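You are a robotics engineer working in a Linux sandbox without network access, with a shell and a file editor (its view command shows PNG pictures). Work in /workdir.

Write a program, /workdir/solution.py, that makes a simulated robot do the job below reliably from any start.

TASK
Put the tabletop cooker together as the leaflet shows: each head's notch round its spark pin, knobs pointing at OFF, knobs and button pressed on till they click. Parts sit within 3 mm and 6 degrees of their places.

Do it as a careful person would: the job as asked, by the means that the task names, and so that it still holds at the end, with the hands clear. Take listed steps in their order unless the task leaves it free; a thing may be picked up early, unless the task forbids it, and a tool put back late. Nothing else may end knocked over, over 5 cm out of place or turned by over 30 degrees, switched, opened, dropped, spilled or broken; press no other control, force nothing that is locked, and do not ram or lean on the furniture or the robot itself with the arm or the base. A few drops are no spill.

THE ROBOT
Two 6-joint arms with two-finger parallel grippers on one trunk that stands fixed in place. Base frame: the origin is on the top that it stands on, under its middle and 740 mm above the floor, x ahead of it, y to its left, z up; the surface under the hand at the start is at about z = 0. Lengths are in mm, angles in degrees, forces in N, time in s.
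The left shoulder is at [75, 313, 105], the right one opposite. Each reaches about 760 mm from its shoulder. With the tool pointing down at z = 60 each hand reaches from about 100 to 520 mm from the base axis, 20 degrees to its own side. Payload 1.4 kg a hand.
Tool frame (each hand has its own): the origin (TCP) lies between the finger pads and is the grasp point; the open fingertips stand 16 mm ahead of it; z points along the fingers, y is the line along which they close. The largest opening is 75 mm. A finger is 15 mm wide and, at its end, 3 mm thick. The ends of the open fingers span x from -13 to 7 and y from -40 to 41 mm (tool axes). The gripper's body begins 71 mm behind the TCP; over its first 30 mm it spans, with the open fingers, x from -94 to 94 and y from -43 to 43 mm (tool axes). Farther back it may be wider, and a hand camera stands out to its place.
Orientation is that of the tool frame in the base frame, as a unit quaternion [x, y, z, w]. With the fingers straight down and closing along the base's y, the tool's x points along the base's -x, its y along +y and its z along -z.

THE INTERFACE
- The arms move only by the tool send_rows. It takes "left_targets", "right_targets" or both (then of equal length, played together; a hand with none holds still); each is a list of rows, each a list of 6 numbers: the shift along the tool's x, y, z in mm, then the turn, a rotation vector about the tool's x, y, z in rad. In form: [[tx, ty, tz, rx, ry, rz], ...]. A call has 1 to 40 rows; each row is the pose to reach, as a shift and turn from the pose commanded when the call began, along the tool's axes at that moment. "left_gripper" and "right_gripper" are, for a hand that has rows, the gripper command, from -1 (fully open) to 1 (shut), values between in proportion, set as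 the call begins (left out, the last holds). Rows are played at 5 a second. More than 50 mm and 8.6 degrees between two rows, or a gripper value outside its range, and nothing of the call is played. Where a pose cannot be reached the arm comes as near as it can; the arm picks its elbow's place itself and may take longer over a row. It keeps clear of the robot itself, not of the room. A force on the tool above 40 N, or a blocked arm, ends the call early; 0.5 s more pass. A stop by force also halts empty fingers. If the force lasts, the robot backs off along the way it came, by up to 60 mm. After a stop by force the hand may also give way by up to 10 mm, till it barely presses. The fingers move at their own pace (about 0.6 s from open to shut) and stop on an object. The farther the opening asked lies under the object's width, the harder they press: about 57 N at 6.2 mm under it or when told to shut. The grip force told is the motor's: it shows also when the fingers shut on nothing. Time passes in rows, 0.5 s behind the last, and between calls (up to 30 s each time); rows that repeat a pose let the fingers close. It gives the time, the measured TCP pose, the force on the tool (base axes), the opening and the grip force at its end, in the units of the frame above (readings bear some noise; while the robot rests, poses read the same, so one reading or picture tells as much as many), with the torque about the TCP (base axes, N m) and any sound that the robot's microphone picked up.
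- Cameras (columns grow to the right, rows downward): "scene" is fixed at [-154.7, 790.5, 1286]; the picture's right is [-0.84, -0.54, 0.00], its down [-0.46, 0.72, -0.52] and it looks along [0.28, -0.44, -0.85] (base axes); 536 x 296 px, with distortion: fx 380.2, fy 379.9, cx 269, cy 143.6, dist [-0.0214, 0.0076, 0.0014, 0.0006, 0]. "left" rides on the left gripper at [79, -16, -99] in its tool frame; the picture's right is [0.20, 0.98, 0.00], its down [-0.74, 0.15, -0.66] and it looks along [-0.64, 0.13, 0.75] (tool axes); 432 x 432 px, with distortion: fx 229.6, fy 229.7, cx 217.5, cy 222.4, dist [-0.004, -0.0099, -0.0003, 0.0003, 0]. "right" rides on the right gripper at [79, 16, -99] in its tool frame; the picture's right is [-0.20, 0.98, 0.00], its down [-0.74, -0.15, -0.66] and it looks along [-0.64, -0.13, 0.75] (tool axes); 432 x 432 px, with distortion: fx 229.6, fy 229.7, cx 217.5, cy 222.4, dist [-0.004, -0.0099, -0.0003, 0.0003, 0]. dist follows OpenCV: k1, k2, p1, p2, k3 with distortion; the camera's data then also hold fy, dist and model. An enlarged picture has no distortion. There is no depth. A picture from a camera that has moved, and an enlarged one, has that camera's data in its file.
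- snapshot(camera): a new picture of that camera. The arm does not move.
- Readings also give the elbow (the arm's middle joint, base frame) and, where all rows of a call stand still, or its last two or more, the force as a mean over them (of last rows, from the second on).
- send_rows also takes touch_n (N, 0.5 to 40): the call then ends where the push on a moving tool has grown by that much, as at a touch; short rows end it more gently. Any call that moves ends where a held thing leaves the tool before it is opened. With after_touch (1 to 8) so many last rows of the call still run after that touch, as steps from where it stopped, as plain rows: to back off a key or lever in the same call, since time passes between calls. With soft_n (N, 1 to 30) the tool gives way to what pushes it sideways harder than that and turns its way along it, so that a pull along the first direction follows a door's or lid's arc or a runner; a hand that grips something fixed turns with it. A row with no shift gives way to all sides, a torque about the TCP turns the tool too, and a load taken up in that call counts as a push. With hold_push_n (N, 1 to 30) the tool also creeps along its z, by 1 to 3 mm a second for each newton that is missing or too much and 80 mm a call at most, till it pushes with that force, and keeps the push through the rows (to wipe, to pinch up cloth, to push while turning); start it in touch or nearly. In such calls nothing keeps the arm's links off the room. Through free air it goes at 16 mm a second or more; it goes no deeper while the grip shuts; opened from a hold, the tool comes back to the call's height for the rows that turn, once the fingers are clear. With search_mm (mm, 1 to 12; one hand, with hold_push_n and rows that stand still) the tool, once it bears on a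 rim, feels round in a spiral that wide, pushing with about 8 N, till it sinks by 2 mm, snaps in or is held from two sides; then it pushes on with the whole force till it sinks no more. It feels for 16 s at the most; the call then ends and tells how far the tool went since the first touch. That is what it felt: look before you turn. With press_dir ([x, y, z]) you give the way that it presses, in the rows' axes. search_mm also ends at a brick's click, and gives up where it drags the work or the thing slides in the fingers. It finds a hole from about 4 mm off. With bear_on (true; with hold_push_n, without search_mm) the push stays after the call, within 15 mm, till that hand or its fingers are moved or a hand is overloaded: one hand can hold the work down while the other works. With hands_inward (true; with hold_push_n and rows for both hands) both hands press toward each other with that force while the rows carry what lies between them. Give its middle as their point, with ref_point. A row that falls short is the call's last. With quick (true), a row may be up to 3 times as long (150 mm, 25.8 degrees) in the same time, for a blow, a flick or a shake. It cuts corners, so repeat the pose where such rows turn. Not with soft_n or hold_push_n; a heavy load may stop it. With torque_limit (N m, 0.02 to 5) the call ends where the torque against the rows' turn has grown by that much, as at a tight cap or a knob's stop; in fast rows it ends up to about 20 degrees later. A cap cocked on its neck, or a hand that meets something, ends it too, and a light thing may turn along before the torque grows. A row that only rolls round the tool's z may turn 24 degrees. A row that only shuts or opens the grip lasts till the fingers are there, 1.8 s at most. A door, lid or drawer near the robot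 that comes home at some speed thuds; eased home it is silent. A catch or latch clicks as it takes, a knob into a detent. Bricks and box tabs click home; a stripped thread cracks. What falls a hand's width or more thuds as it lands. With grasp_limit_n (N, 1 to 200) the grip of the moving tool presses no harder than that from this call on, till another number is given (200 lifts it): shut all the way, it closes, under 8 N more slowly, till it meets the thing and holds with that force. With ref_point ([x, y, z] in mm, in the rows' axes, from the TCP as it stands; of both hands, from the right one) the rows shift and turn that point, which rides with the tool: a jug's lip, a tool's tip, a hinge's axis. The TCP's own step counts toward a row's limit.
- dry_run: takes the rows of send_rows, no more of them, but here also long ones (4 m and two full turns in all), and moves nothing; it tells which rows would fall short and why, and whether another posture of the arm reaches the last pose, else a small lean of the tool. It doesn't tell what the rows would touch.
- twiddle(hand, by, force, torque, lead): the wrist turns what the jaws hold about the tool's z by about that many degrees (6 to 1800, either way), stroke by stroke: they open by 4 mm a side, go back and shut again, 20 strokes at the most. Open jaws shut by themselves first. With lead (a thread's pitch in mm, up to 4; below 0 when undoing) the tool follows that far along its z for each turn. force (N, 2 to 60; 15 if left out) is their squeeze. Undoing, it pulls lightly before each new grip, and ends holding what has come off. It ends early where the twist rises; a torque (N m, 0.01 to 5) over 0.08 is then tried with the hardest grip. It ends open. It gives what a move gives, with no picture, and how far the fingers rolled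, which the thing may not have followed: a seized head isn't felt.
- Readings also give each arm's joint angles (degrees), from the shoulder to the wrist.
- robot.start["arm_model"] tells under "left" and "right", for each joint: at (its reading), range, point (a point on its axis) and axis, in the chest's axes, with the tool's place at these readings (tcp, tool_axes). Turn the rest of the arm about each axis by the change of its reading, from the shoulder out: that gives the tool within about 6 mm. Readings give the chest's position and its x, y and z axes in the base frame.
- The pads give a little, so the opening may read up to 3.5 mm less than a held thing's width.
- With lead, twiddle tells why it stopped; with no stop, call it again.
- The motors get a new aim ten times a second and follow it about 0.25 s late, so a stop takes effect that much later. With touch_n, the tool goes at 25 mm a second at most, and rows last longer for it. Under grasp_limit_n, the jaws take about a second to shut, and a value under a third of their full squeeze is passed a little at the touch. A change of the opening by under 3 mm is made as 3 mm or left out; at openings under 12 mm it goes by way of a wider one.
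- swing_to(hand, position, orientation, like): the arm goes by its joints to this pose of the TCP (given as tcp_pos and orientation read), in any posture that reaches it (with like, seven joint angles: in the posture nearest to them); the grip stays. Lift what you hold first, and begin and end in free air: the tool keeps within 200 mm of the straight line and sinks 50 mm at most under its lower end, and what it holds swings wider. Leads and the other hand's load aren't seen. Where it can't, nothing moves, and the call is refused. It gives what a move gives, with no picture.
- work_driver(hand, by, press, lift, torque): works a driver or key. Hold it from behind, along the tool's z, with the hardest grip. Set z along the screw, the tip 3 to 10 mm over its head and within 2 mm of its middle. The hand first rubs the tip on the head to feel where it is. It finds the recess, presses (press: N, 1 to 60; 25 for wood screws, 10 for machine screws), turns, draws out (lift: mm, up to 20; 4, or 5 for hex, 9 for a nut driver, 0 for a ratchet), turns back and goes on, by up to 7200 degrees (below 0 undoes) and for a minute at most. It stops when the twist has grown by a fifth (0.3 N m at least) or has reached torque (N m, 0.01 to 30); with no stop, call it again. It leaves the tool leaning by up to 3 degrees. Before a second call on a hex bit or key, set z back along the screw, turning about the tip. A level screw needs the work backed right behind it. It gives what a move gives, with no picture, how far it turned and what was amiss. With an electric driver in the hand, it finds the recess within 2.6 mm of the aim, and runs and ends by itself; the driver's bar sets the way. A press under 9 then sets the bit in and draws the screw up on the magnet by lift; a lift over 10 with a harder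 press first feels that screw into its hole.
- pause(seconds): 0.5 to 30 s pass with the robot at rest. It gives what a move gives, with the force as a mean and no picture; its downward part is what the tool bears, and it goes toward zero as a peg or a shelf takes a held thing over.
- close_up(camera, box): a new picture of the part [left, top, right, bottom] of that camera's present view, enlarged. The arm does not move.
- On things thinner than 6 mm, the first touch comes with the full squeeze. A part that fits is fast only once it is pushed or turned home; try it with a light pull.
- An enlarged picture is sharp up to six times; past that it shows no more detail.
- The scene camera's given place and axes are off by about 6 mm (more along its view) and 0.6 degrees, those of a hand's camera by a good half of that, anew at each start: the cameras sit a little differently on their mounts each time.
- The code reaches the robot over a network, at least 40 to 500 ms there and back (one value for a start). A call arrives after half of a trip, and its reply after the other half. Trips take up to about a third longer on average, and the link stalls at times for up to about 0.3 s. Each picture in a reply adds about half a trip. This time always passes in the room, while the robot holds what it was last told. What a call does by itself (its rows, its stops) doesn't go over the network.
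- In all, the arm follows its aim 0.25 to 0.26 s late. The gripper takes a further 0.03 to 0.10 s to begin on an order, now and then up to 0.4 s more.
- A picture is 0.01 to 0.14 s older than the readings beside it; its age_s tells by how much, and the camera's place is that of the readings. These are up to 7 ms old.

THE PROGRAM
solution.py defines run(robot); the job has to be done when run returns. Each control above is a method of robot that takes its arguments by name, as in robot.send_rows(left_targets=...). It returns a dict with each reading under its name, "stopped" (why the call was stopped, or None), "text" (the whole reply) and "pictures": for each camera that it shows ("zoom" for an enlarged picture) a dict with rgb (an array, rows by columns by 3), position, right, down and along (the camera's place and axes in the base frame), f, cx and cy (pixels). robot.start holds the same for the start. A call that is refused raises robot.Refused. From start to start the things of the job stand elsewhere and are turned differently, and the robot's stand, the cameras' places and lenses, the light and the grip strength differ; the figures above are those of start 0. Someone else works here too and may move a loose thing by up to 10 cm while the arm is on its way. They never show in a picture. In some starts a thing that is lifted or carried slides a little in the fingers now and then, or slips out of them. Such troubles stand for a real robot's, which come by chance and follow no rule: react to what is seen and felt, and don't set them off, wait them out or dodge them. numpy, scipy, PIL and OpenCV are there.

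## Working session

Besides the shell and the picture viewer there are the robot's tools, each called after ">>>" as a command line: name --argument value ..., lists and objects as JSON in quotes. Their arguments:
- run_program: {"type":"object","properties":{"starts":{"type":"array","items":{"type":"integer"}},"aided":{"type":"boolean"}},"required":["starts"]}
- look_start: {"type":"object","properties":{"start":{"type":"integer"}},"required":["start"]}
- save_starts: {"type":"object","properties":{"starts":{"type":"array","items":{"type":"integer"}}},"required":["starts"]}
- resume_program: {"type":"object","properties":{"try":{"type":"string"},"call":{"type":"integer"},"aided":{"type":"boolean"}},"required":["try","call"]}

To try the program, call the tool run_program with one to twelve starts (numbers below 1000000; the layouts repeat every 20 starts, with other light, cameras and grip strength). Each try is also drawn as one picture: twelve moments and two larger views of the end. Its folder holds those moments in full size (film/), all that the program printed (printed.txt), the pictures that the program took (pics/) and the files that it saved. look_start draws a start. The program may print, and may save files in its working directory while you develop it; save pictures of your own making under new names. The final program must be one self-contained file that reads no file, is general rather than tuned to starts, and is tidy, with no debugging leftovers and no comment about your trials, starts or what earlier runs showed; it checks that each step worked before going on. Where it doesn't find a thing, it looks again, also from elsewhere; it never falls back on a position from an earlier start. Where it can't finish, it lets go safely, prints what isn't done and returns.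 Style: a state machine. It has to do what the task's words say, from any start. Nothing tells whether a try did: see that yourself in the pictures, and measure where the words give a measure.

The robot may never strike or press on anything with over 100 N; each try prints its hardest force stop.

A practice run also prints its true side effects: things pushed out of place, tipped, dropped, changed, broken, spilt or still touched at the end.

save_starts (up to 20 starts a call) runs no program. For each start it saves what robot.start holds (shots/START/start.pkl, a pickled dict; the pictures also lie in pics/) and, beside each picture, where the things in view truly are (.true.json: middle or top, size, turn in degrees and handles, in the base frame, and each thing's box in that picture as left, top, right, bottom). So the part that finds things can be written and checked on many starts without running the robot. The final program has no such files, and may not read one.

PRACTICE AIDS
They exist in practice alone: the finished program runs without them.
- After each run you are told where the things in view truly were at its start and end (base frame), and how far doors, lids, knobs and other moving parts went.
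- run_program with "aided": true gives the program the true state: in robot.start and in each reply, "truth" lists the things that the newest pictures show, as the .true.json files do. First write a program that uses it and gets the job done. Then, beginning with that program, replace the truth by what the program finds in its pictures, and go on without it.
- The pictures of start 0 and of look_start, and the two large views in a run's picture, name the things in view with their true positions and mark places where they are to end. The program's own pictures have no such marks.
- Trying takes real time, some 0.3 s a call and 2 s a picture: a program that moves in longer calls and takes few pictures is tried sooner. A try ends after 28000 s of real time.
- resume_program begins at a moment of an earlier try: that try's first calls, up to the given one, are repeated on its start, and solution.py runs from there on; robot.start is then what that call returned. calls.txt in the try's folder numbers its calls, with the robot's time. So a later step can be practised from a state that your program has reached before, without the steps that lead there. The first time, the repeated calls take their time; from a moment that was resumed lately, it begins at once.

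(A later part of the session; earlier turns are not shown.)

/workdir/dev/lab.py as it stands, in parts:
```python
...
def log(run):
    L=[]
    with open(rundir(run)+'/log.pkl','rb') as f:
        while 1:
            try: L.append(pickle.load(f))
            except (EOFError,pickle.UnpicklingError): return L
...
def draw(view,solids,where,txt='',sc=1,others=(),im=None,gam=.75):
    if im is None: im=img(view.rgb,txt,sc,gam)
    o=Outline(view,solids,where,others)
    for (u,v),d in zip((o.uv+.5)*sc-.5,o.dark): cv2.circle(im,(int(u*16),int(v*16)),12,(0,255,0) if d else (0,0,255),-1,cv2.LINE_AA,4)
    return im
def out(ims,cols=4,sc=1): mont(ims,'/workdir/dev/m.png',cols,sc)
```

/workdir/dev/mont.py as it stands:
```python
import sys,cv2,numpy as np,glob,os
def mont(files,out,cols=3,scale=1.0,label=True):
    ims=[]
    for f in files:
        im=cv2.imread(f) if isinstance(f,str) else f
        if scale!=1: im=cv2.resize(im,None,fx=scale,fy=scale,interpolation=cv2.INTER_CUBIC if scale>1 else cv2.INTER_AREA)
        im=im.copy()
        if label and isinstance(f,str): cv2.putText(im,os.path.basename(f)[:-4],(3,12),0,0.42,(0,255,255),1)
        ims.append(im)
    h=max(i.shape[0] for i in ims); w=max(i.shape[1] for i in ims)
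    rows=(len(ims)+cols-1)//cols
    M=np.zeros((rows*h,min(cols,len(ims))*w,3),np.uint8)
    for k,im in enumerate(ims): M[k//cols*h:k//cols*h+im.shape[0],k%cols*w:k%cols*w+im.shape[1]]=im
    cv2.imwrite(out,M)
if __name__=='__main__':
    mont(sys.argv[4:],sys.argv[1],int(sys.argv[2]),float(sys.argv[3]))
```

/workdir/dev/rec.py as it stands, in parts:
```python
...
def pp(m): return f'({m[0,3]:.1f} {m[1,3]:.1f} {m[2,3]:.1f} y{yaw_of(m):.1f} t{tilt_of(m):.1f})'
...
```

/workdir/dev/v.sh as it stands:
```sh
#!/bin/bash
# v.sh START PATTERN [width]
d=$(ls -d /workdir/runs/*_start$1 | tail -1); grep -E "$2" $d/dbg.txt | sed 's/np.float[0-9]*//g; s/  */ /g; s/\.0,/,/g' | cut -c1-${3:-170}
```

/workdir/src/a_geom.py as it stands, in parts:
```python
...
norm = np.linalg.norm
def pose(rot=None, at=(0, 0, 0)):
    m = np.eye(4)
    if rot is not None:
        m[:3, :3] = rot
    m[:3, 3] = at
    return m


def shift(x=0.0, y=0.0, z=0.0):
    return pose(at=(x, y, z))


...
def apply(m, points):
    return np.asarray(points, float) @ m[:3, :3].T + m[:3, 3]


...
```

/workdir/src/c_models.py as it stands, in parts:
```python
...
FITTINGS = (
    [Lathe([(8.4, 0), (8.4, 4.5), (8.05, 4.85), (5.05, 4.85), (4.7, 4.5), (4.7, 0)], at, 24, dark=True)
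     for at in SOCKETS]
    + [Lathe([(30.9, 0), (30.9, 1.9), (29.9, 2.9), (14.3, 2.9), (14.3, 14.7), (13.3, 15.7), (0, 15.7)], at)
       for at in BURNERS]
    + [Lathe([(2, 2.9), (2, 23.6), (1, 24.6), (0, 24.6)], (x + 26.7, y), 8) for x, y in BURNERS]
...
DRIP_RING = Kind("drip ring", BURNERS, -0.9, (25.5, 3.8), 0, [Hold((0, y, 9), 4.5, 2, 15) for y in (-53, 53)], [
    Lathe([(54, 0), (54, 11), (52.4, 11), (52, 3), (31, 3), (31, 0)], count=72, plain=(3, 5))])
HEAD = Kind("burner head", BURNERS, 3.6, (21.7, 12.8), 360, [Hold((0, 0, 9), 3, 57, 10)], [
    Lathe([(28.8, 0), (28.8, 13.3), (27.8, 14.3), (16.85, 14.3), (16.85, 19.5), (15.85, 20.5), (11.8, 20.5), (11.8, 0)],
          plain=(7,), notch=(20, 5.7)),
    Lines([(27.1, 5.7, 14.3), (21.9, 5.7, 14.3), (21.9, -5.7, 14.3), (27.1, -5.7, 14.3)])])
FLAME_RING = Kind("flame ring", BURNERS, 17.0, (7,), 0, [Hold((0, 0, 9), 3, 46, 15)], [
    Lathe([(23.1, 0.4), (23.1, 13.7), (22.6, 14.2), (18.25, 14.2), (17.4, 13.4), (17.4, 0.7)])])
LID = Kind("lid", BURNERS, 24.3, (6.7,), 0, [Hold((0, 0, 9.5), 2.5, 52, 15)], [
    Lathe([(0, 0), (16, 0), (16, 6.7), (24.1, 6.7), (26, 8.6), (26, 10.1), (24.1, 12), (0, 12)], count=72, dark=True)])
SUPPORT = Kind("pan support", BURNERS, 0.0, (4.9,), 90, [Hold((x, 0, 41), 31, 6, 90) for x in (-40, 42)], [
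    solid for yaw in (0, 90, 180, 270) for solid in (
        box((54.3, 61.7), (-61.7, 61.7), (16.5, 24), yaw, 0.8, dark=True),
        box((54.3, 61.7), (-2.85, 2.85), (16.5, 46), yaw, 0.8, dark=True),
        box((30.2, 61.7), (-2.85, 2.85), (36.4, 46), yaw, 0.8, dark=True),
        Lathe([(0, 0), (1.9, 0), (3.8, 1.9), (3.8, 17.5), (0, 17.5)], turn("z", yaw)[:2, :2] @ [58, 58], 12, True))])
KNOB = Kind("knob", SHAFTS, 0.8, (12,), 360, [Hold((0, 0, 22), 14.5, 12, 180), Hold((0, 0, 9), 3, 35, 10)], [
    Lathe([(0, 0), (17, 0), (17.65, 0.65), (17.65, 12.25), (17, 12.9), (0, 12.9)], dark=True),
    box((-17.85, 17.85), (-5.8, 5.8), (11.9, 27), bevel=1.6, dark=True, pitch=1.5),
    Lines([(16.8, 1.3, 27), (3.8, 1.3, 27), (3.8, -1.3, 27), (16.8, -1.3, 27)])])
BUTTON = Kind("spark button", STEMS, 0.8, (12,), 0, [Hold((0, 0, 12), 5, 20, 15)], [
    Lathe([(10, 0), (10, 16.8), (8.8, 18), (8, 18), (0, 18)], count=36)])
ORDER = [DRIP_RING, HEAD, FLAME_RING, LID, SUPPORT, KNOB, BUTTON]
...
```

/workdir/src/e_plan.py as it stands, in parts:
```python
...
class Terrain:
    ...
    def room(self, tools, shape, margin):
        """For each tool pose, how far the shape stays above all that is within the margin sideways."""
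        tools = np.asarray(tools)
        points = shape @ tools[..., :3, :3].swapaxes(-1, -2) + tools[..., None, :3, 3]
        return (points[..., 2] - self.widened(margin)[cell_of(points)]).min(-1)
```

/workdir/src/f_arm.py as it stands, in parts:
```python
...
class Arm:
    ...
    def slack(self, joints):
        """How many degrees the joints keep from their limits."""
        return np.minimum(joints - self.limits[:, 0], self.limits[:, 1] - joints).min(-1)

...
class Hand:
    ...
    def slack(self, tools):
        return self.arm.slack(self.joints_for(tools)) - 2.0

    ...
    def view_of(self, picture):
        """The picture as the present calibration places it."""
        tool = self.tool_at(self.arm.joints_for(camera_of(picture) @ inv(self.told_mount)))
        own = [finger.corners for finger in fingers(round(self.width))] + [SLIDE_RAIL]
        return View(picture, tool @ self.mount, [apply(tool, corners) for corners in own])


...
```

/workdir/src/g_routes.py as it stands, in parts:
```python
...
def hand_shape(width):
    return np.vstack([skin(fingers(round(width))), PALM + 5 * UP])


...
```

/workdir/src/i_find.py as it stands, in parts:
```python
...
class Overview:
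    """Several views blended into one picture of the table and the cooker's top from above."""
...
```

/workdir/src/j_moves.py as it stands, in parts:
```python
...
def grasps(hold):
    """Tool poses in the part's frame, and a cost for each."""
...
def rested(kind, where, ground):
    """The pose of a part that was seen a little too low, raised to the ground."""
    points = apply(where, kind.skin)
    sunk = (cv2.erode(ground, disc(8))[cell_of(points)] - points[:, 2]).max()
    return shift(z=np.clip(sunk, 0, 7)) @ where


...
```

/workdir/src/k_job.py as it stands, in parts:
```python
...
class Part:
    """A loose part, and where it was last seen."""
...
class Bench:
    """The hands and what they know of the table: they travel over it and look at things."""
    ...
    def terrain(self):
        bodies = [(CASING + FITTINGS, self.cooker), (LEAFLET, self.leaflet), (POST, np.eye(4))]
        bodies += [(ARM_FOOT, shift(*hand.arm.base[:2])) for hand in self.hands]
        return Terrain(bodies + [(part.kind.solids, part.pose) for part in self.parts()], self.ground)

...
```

```bash
cd /workdir && dev/v.sh 2 "CHECK |SETB|lowered|pressed|eased|cpu" 200; dev/v.sh 2 . | grep -A32 "plan knob 1" | grep -v == | cut -c1-260;  dev/v.sh 17 "CHECK |SETB|pressed|cpu" 200 | tail -14
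```

```text
[134 163s] lowered [ 0.3 -1.4 -0.4 0.4 -0.4 -0. ] [2.9, 3.4, 2.2] []
[143 168s] CHECK drip ring 0 [-0.3 -0.2 0.1 0.1 -0.3 -0.1] 0.85
[171 195s] lowered [ 0.2 -0.6 -0.3 0.1 -0.1 -0.1] [4.4, -0.4, 5.7] []
[180 201s] CHECK drip ring 1 [ 0.1 -0.1 -0.1 -0.2 -0. 0.3] 0.81
[203 224s] lowered [ 0.1 -0.4 -0.9 0.2 -0.2 0.1] [2.1, 1.7, 2.4] []
[212 231s] CHECK burner head 0 [-0.4 0.2 0.1 0.2 -0.7 -6.6] 0.82
[238 257s] lowered [ 0.4 -0. -0.7 -0.1 -0.1 -0.3] [4.6, -1.6, 5.3] []
[247 263s] CHECK burner head 1 [-0.7 0.1 0.4 -0.3 -0.3 -0.3] 0.85
[266 283s] lowered [ 0.3 -1.2 -0.2 0.2 -0.7 -0.1] [3.4, 3.2, 4.3] []
[275 289s] CHECK flame ring 0 [ 0.1 0.5 -0.2 0.1 -0.4 0.1] 0.9
[294 309s] lowered [ 0.2 -0.7 -0.5 -0.2 -0.4 0.1] [1.6, -0.8, 4.5] []
[303 315s] CHECK flame ring 1 [-0.5 -0. 0.2 -0.2 -0.6 0.1] 0.84
[326 338s] lowered [-0.6 -0.1 0.1 -0.3 -0.4 0. ] [2.5, -1.7, 4.8] []
[335 344s] CHECK lid 0 [ 1. -0. -0.5 -1.5 -1.3 -0.4] 0.69
[354 363s] lowered [ 0.1 -0.6 -0.5 -0.1 -0.5 -0. ] [4.1, -1.4, 5.8] []
[363 369s] CHECK lid 1 [-0.1 -0.2 -0.6 -0.5 -1.1 -0. ] 0.77
[389 395s] lowered [ 0.3 -0.3 -1.1 0.1 -0.2 -0.2] [2.7, 3, 2.5] []
[398 402s] CHECK pan support 0 [ 0.5 -0.1 -0.8 0.1 -0. -0. ] 0.86
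[422 426s] lowered [ 0.3 -0.3 -0.7 -0. -0.3 0.1] [6.3, -1.3, 4.4] []
[431 433s] CHECK pan support 1 [-0.1 -0.2 -0.9 0. 0. 0.1] 0.67
[454 457s] lowered [-0.6 -0.6 3.1 0.4 0.3 -0.2] [1.6, 2.9, 7.0] []
[457 460s] pressed 12 (296.0 4.2 88.6 y30.0 t174.5) [1.6, 2.2, 12.5] []
[460 463s] pressed 20 (295.3 4.4 87.0 y44.8 t173.6) [2.3, 2.3, 20.9] ['heard: snap']
[463 466s] pressed 29 (293.5 3.6 84.7 y54.1 t172.6) [0.9, -0.6, 27.6] []
[466 469s] eased (296.1 4.6 87.8 y31.7 t174.4) [-5.9, -6.5, 5.6] []
[474 476s] CHECK knob 0 [-1.1 -1.2 2.9 -0.4 0.4 0.1] 0.84
[493 499s] lowered [-1.1 1. 2.8 -0.6 -0.3 0.2] [1.6, -2.3, 8.4] []
[496 502s] pressed 12 (287.4 162.0 89.1 y-1.3 t164.8) [-0.7, 0.8, 14.5] []
[499 505s] pressed 20 (287.1 162.3 88.0 y-3.0 t164.4) [-1.9, 0.6, 21.3] ['heard: snap']
[502 508s] pressed 29 (285.9 163.0 83.9 y-3.9 t164.2) [-3.2, 3.2, 28.2] []
[505 511s] eased (287.4 161.9 88.8 y3.0 t164.8) [-2, 0, 7.9] []
[512 518s] CHECK knob 1 [-1.4 0.6 3.4 0.2 0.3 0.1] 0.79
[533 542s] lowered [-1.5 0.9 1.8 -0.2 -0.3 0.2] [1.4, -2.1, 7.0] []
[536 545s] pressed 12 (293.5 83.7 78.3 y-35.5 t178.6) [1.1, -1.5, 13.6] []
[539 548s] pressed 20 (292.9 83.4 76.7 y-36.5 t177.9) [2.1, -1.6, 19.9] ['heard: snap']
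[542 550s] pressed 29 (291.8 84.9 74.7 y-41.8 t177.5) [-0.1, 0, 27.6] []
[545 554s] eased (293.5 83.5 77.3 y-35.6 t178.6) [-4.7, 4.6, 6.0] []
[553 560s] CHECK spark button 0 [-0.2 0.2 -0.8 -0.2 0.4 0.1] 0.92
[557 565s] cpu 58.63
[474 476s] plan knob 1 (557.6 393.3 1.5 y4.3 t0.7) left cost 2.36 2.36 grasp (-2.5 0.0 31.4 y0.0 t165.0) goal (291.2 162.0 56.8 y2.7 t0.0) [[10, 52, 36, 76, 1, 8.0], [-32
[480 485s] pre [-0.2 -1.4 -0.7 -0.1 0.2 -0.3] 0.79 110
[484 488s] at [-0.2 0. 0.5 0. -0. 0. ]
[485 490s] width 11.2 56.9
[489 495s] sight knob (-78.6 78.9 28.6 y-0.4 t0.6) 0.83 72 | cooker [-0.3 -0.5 -0.3 0. 0.2 -0.2] 0.68 371
[489 495s] held [ 0.3 -0.4 0.1 0.5 -0.4 0.3] way [ 0.5 -0.9 -27.8 0.6 0. 0.4] 11.2
[492 497s] sight knob (-78.2 78.6 18.1 y0.1 t0.3) 0.88 72 | cooker [-0.6 -0.6 -1. 0.1 0.1 -0.1] 0.7 274
[492 497s] held [ 0. 0.1 0. -0.3 -0. -0.4] way [ 0.2 -0.6 -17.3 0.3 0. -0.1] 11.2
[493 499s] lowered [-1.1 1. 2.8 -0.6 -0.3 0.2] [1.6, -2.3, 8.4] []
[495 499s] sight knob (-79.4 78.1 3.9 y0.1 t0.7) 0.81 78 | cooker [-0.1 -0. -1.3 0.2 0.1 0.1] 0.76 222
[495 499s] held [-0. 0. 0. -0.1 0.3 -0.2] way [ 1.4 0. -3.1 0.7 0. -0.1] 11.0
[496 502s] pressed 12 (287.4 162.0 89.1 y-1.3 t164.8) [-0.7, 0.8, 14.5] []
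[498 502s] sight knob (-79.2 77.9 3.5 y-0.2 t1.0) 0.8 79 | cooker [-0.5 -0.3 -1.7 0.2 0.1 0. ] 0.77 220
[498 502s] held [ 0.1 0.1 -0. -0.1 -0.1 0.2] way [ 1.2 0.2 -2.7 0.8 0.6 0.2] 11.0
[499 505s] pressed 20 (287.1 162.3 88.0 y-3.0 t164.4) [-1.9, 0.6, 21.3] ['heard: snap']
[501 505s] sight knob (-79.6 78.1 2.5 y0.0 t0.5) 0.81 79 | cooker [-0.4 -0.2 -2. 0.1 0.2 0.1] 0.74 223
[501 505s] held [ 0.2 0.2 -0.1 -0.6 0.7 -0.1] way [ 1.6 0. -1.7 0.4 0.4 -0. ] 11.2
[502 508s] pressed 29 (285.9 163.0 83.9 y-3.9 t164.2) [-3.2, 3.2, 28.2] []
[504 508s] sight knob (-79.6 78.0 2.7 y0.2 t0.3) 0.8 79 | cooker [-1.8 0.8 -7.3 0.5 0.7 0.1] 0.7 236
[504 508s] held [ 0.3 0.2 -0.1 -0.6 0.8 0. ] way [ 1.6 0.1 -1.9 0.2 0.2 -0.2] 11.2
[505 511s] eased (287.4 161.9 88.8 y3.0 t164.8) [-2, 0, 7.9] []
[512 518s] sight knob (-79.4 78.6 4.2 y0.1 t0.4) 0.79 101 | cooker [-0.4 0.7 0.1 0. 0. -0.2] 0.66 282
[512 518s] CHECK knob 1 [-1.4 0.6 3.4 0.2 0.3 0.1] 0.79
[512 518s] plan spark button 0 (322.8 472.0 9.9 y-0.3 t1.2) left cost 1.56 1.56 grasp (-0.0 -0.0 21.0 y0.0 t180.0) goal (294.9 84.1 56.8 y-72.3 t0.0) [[32, 21, 87, 71, -2
[516 524s] pre [ 1. -0.7 -0.8 0. -0. -0. ] 0.85 132
[470 490s] CHECK pan support 1 [-0.7 -0.1 -0.8 -0. 0.1 0. ] 0.78
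[495 518s] pressed 12 (265.7 -2.1 89.1 y28.0 t174.3) [0.6, 1.5, 11.2] []
[498 521s] pressed 20 (265.5 -1.7 87.4 y39.6 t173.9) [0.8, 1.3, 18.6] ['heard: snap']
[501 524s] pressed 29 (265.2 -2.3 85.6 y61.2 t173.0) [-1.9, -2.9, 26.0] []
[512 535s] CHECK knob 0 [-0.9 -1.1 3. -0. -0.6 -0.1] 0.83
[548 572s] pressed 12 (255.9 155.1 87.5 y-3.0 t169.8) [0.2, 0.1, 14.0] []
[551 575s] pressed 20 (255.5 155.0 85.9 y-5.4 t169.4) [0.7, -0.1, 21.0] ['heard: snap']
[554 578s] pressed 29 (254.0 155.6 82.0 y-6.6 t169.4) [-1.4, 1.5, 28.1] []
[564 587s] CHECK knob 1 [-1.4 0.8 2.7 0.2 0.4 -0.3] 0.79
[592 617s] pressed 12 (262.6 76.4 77.0 y-38.2 t175.2) [2.7, -2.2, 13.2] []
[595 620s] pressed 20 (262.0 76.3 75.1 y-37.3 t174.7) [1, -0.9, 19.8] ['heard: snap']
[598 623s] pressed 29 (261.0 77.0 72.5 y-41.4 t173.9) [-0.2, 2.6, 27.7] []
[609 633s] CHECK spark button 0 [-0.8 0.6 0.4 0.1 0.3 0.1] 0.86
[613 638s] cpu 60.64
```

```bash
cd /workdir/dev && export OMP_NUM_THREADS=1 OPENBLAS_NUM_THREADS=1 && cat > rl.py <<'E'
from lab import *
KN={k.name:k for k in ORDER}
TN={'drip ring':DRIP_RING,'burner head':HEAD,'flame ring':FLAME_RING,'burner lid':LID,'pan support':SUPPORT,'cooker knob':KNOB,'spark button':BUTTON}
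class Run:
    def __init__(s,r):
        L=log(r); s.C=[l for l in L if l[0]!='note']; s.N=[l[1:] for l in L if l[0]=='note']; s.start=s.C[0][2]; s.Refused=KeyError
        s.bench=Bench(s); s.H={h.side:h for h in s.bench.hands}
        for c in s.notes('calib'):
            s.ck=s.bench.cooker=c['ck']
            for n,h in s.H.items(): h.bias,h.drift,h.mount=c['H'][n]
    def notes(s,tag): return [k for t,k in s.N if t==tag]
    def view(s,n):
        side=s.C[n][1]['camera']; h=s.H[side]
        h.width=[c[2][side+'_gripper_width'] for c in s.C[:n] if side+'_gripper_width' in c[2]][-1]
        return h.view_of(list(s.C[n][2]['pictures'].values())[0])
    def before(s,n,count): return [s.view(i) for i in [i for i in range(1,n+1) if s.C[i][0] in('snapshot','close_up')][-count:]]
def show(R,k,sc=.9):
    z,w=R.before(k['n'],2); kind=KN[k['kind']]
    oth=[(KN[a].solids,k['base'][0]@m) for (a,i),m in k['seated'].items()]
    return [draw(z,kind.solids,k['part'][0],f"{k['n']} {k['part'][1]:.2f}",sc,oth+[(FITTINGS,k['base'][0])]),draw(w,FITTINGS,k['base'][0],f"{k['base'][1]:.2f}",sc,oth+[(kind.solids,k['part'][0])])]
if __name__=='__main__':
    R=Run(sys.argv[1]); out(sum([show(R,min(R.notes('sight'),key=lambda k:abs(k['n']-int(n)))) for n in sys.argv[2:]],[]),4)
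E
python3 -c "
from rl import *
R=Run(2); print([(k,v) for k,v in R.C[460][2].items() if 'snap' in str(v) and k!='text'])"; ./v.sh 2 . | grep -A22 "plan burner head 0" | grep -E "plan|held" | cut -c1-200; python3 rl.py 2 202 325 388 453
```

```text
[('heard', 'snap')]
[180 201s] plan burner head 0 (380.6 -163.3 8.5 y21.6 t0.1) right cost 5.28 5.28 grasp (-2.7 -1.0 19.9 y20.0 t165.0) goal (416.4 11.7 59.6 y2.7 t0.0) [[23, 15, 95, 56, -6
[193 216s] held [-0.4 -0.2 0. 0.2 -0.2 0.1] way [ -0.8 -0.9 -39.2 -0.2 0.4 -0.2] 56.9
[196 218s] held [-1.5 0.3 0.3 -1.6 -0. -4.9] way [ -0.4 -3.9 -29.7 0.2 0.3 -4.7] 56.5
[199 220s] held [ 0.3 0.3 -0.2 0.6 0.1 1.5] way [ 0.2 -1.2 -25.7 0.5 0.1 1.5] 56.5
[202 222s] held [-0.1 -0.3 0.1 -0.2 0.2 -0.4] way [ -0. -0.2 -11.4 0.7 -0.6 -0.4] 56.5
[205 224s] held [-0. 0. 0.1 -0. -0.2 0.1] way [-0.2 -0.2 0.1 -0.4 0.6 -0. ] 56.5
```

View /workdir/dev/m.png

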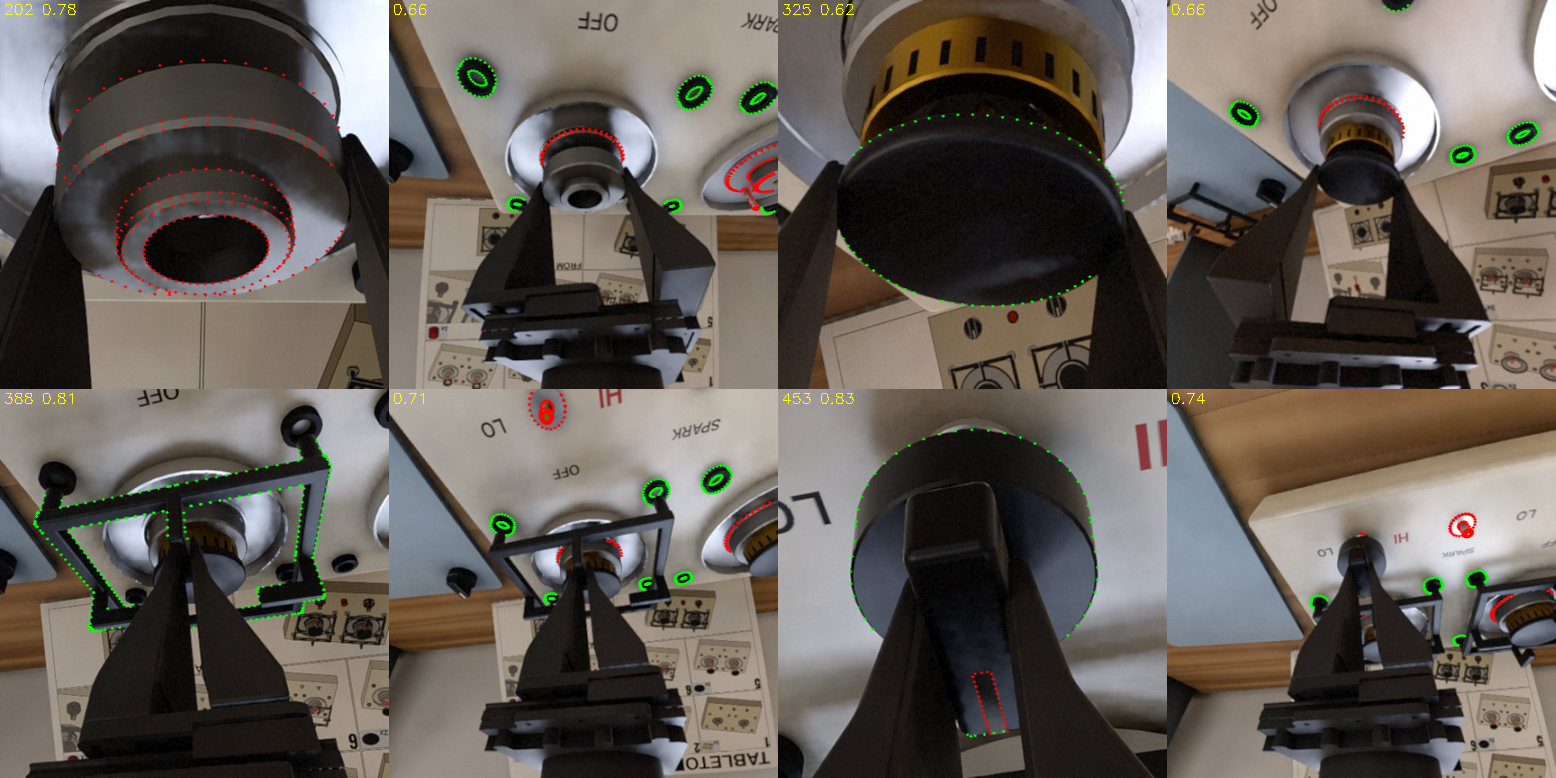

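```bash
cd /workdir/dev && export OMP_NUM_THREADS=1 OPENBLAS_NUM_THREADS=1 && cat > p1.py <<'E'
from rl import *
R=Run(sys.argv[1]); L=R.notes('loose')[-1]; b=R.bench; b.ground=L['ground']; b.leaflet=L['leaflet']; b.loose=[Part(KN[n],m) for n,m in L['parts']]
p=min([p for p in b.loose if p.kind.name==sys.argv[2]],key=lambda p:p.pose[1,3]*int(sys.argv[3])); b.loose.remove(p); T=b.terrain(); st=rested(p.kind,p.pose,b.ground); print(pp(p.pose),pp(st),st[:3,2],apply(st,p.kind.skin)[:,2].min())
h=min(b.hands,key=lambda h:norm(h.arm.base-st[:3,3]))
for hold in p.kind.holds:
    tools,c=grasps(hold); W=st@tools; sl=np.min([h.slack(m) for m in (W,shift(z=20)@W,W@shift(z=-32))],0); room=T.room(W,hand_shape(hold.width+14),2)
    for a,s,r in zip(range(0,360,hold.step),sl.reshape(-1,15),room.reshape(-1,15)):
        if (s>0).any(): print(a,' '.join('%4.0f'%y if x>0 else '   .' for x,y in zip(s,r)))
b.loose.append(p); S=R.notes('survey')[-1]; o=Overview(R.before(S['n'],S['count']),R.ck)
im=img(np.clip(np.exp(o.colours),0,255).astype('u1')); im[cv2.morphologyEx(b.terrain().heights,cv2.MORPH_GRADIENT,np.ones((2,2)))>8]=(0,255,0); out([im[::-1,::-1].copy()],1,1.5)
E
python3 p1.py 1 lid -1
```

```text
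(213.9 294.8 6.1 y0.1 t32.3) (213.9 294.8 8.5 y0.1 t32.3) [-0.53 -0.01  0.84] 0.0
0  -32  -69  -79  -89  -99 -110 -120 -131 -141    .    .    .    .    .    .
15  -65  -74  -83  -93 -103 -114 -124 -134 -145 -155    .    .    .    .    .
30  -69  -77  -86  -95 -105 -115 -125 -135 -145 -155    .    .    .    .    .
45  -70  -77  -85  -94 -103 -112 -122 -123 -112 -122 -133    .    .    .    .
60  -69  -75  -60  -67  -73  -81  -83  -90  -88  -94  -89    .    .    .    .
75  -56  -58  -64  -66  -68  -72  -72   -8  -72  -74    .    .    .    .    .
90  -58  -66  -65  -66  -70   -8  -71  -69  -68  -67    .    .    .    .    .
105  -69  -77  -74  -79  -76  -78  -74  -72  -68    .    .    .    .    .    .
120  -97 -104  -97 -101  -94 -131 -128 -123    .    .    .    .    .    .    .
135 -171 -164 -157 -150 -144 -138 -132    .    .    .    .    .    .    .    .
210    .    .    .    . -145 -136 -128    .    .    .    .    .    .    .    .
225 -133 -164 -157 -150 -143 -137 -132 -125    .    .    .    .    .    .    .
240  -83  -92  -86  -91  -85  -88  -82 -120 -116    .    .    .    .    .    .
255  -69  -67  -74  -71  -70  -73  -72  -71  -68  -66    .    .    .    .    .
270  -58  -66  -65  -66  -67  -70   -8  -71  -71  -67    .    .    .    .    .
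285  -65  -58  -61  -66  -68  -73  -75  -79  -78  -81  -76    .    .    .    .
300  -72  -77  -83  -89  -75  -84  -89  -90  -97  -94 -101    .    .    .    .
315  -70  -78  -85  -94 -103 -112 -122 -131 -140 -139 -132    .    .    .    .
330  -69  -77  -86  -95 -105 -115 -125 -135 -144 -154    .    .    .    .    .
345  -38  -71  -84  -93 -104 -114 -125 -135 -145    .    .    .    .    .    .
```

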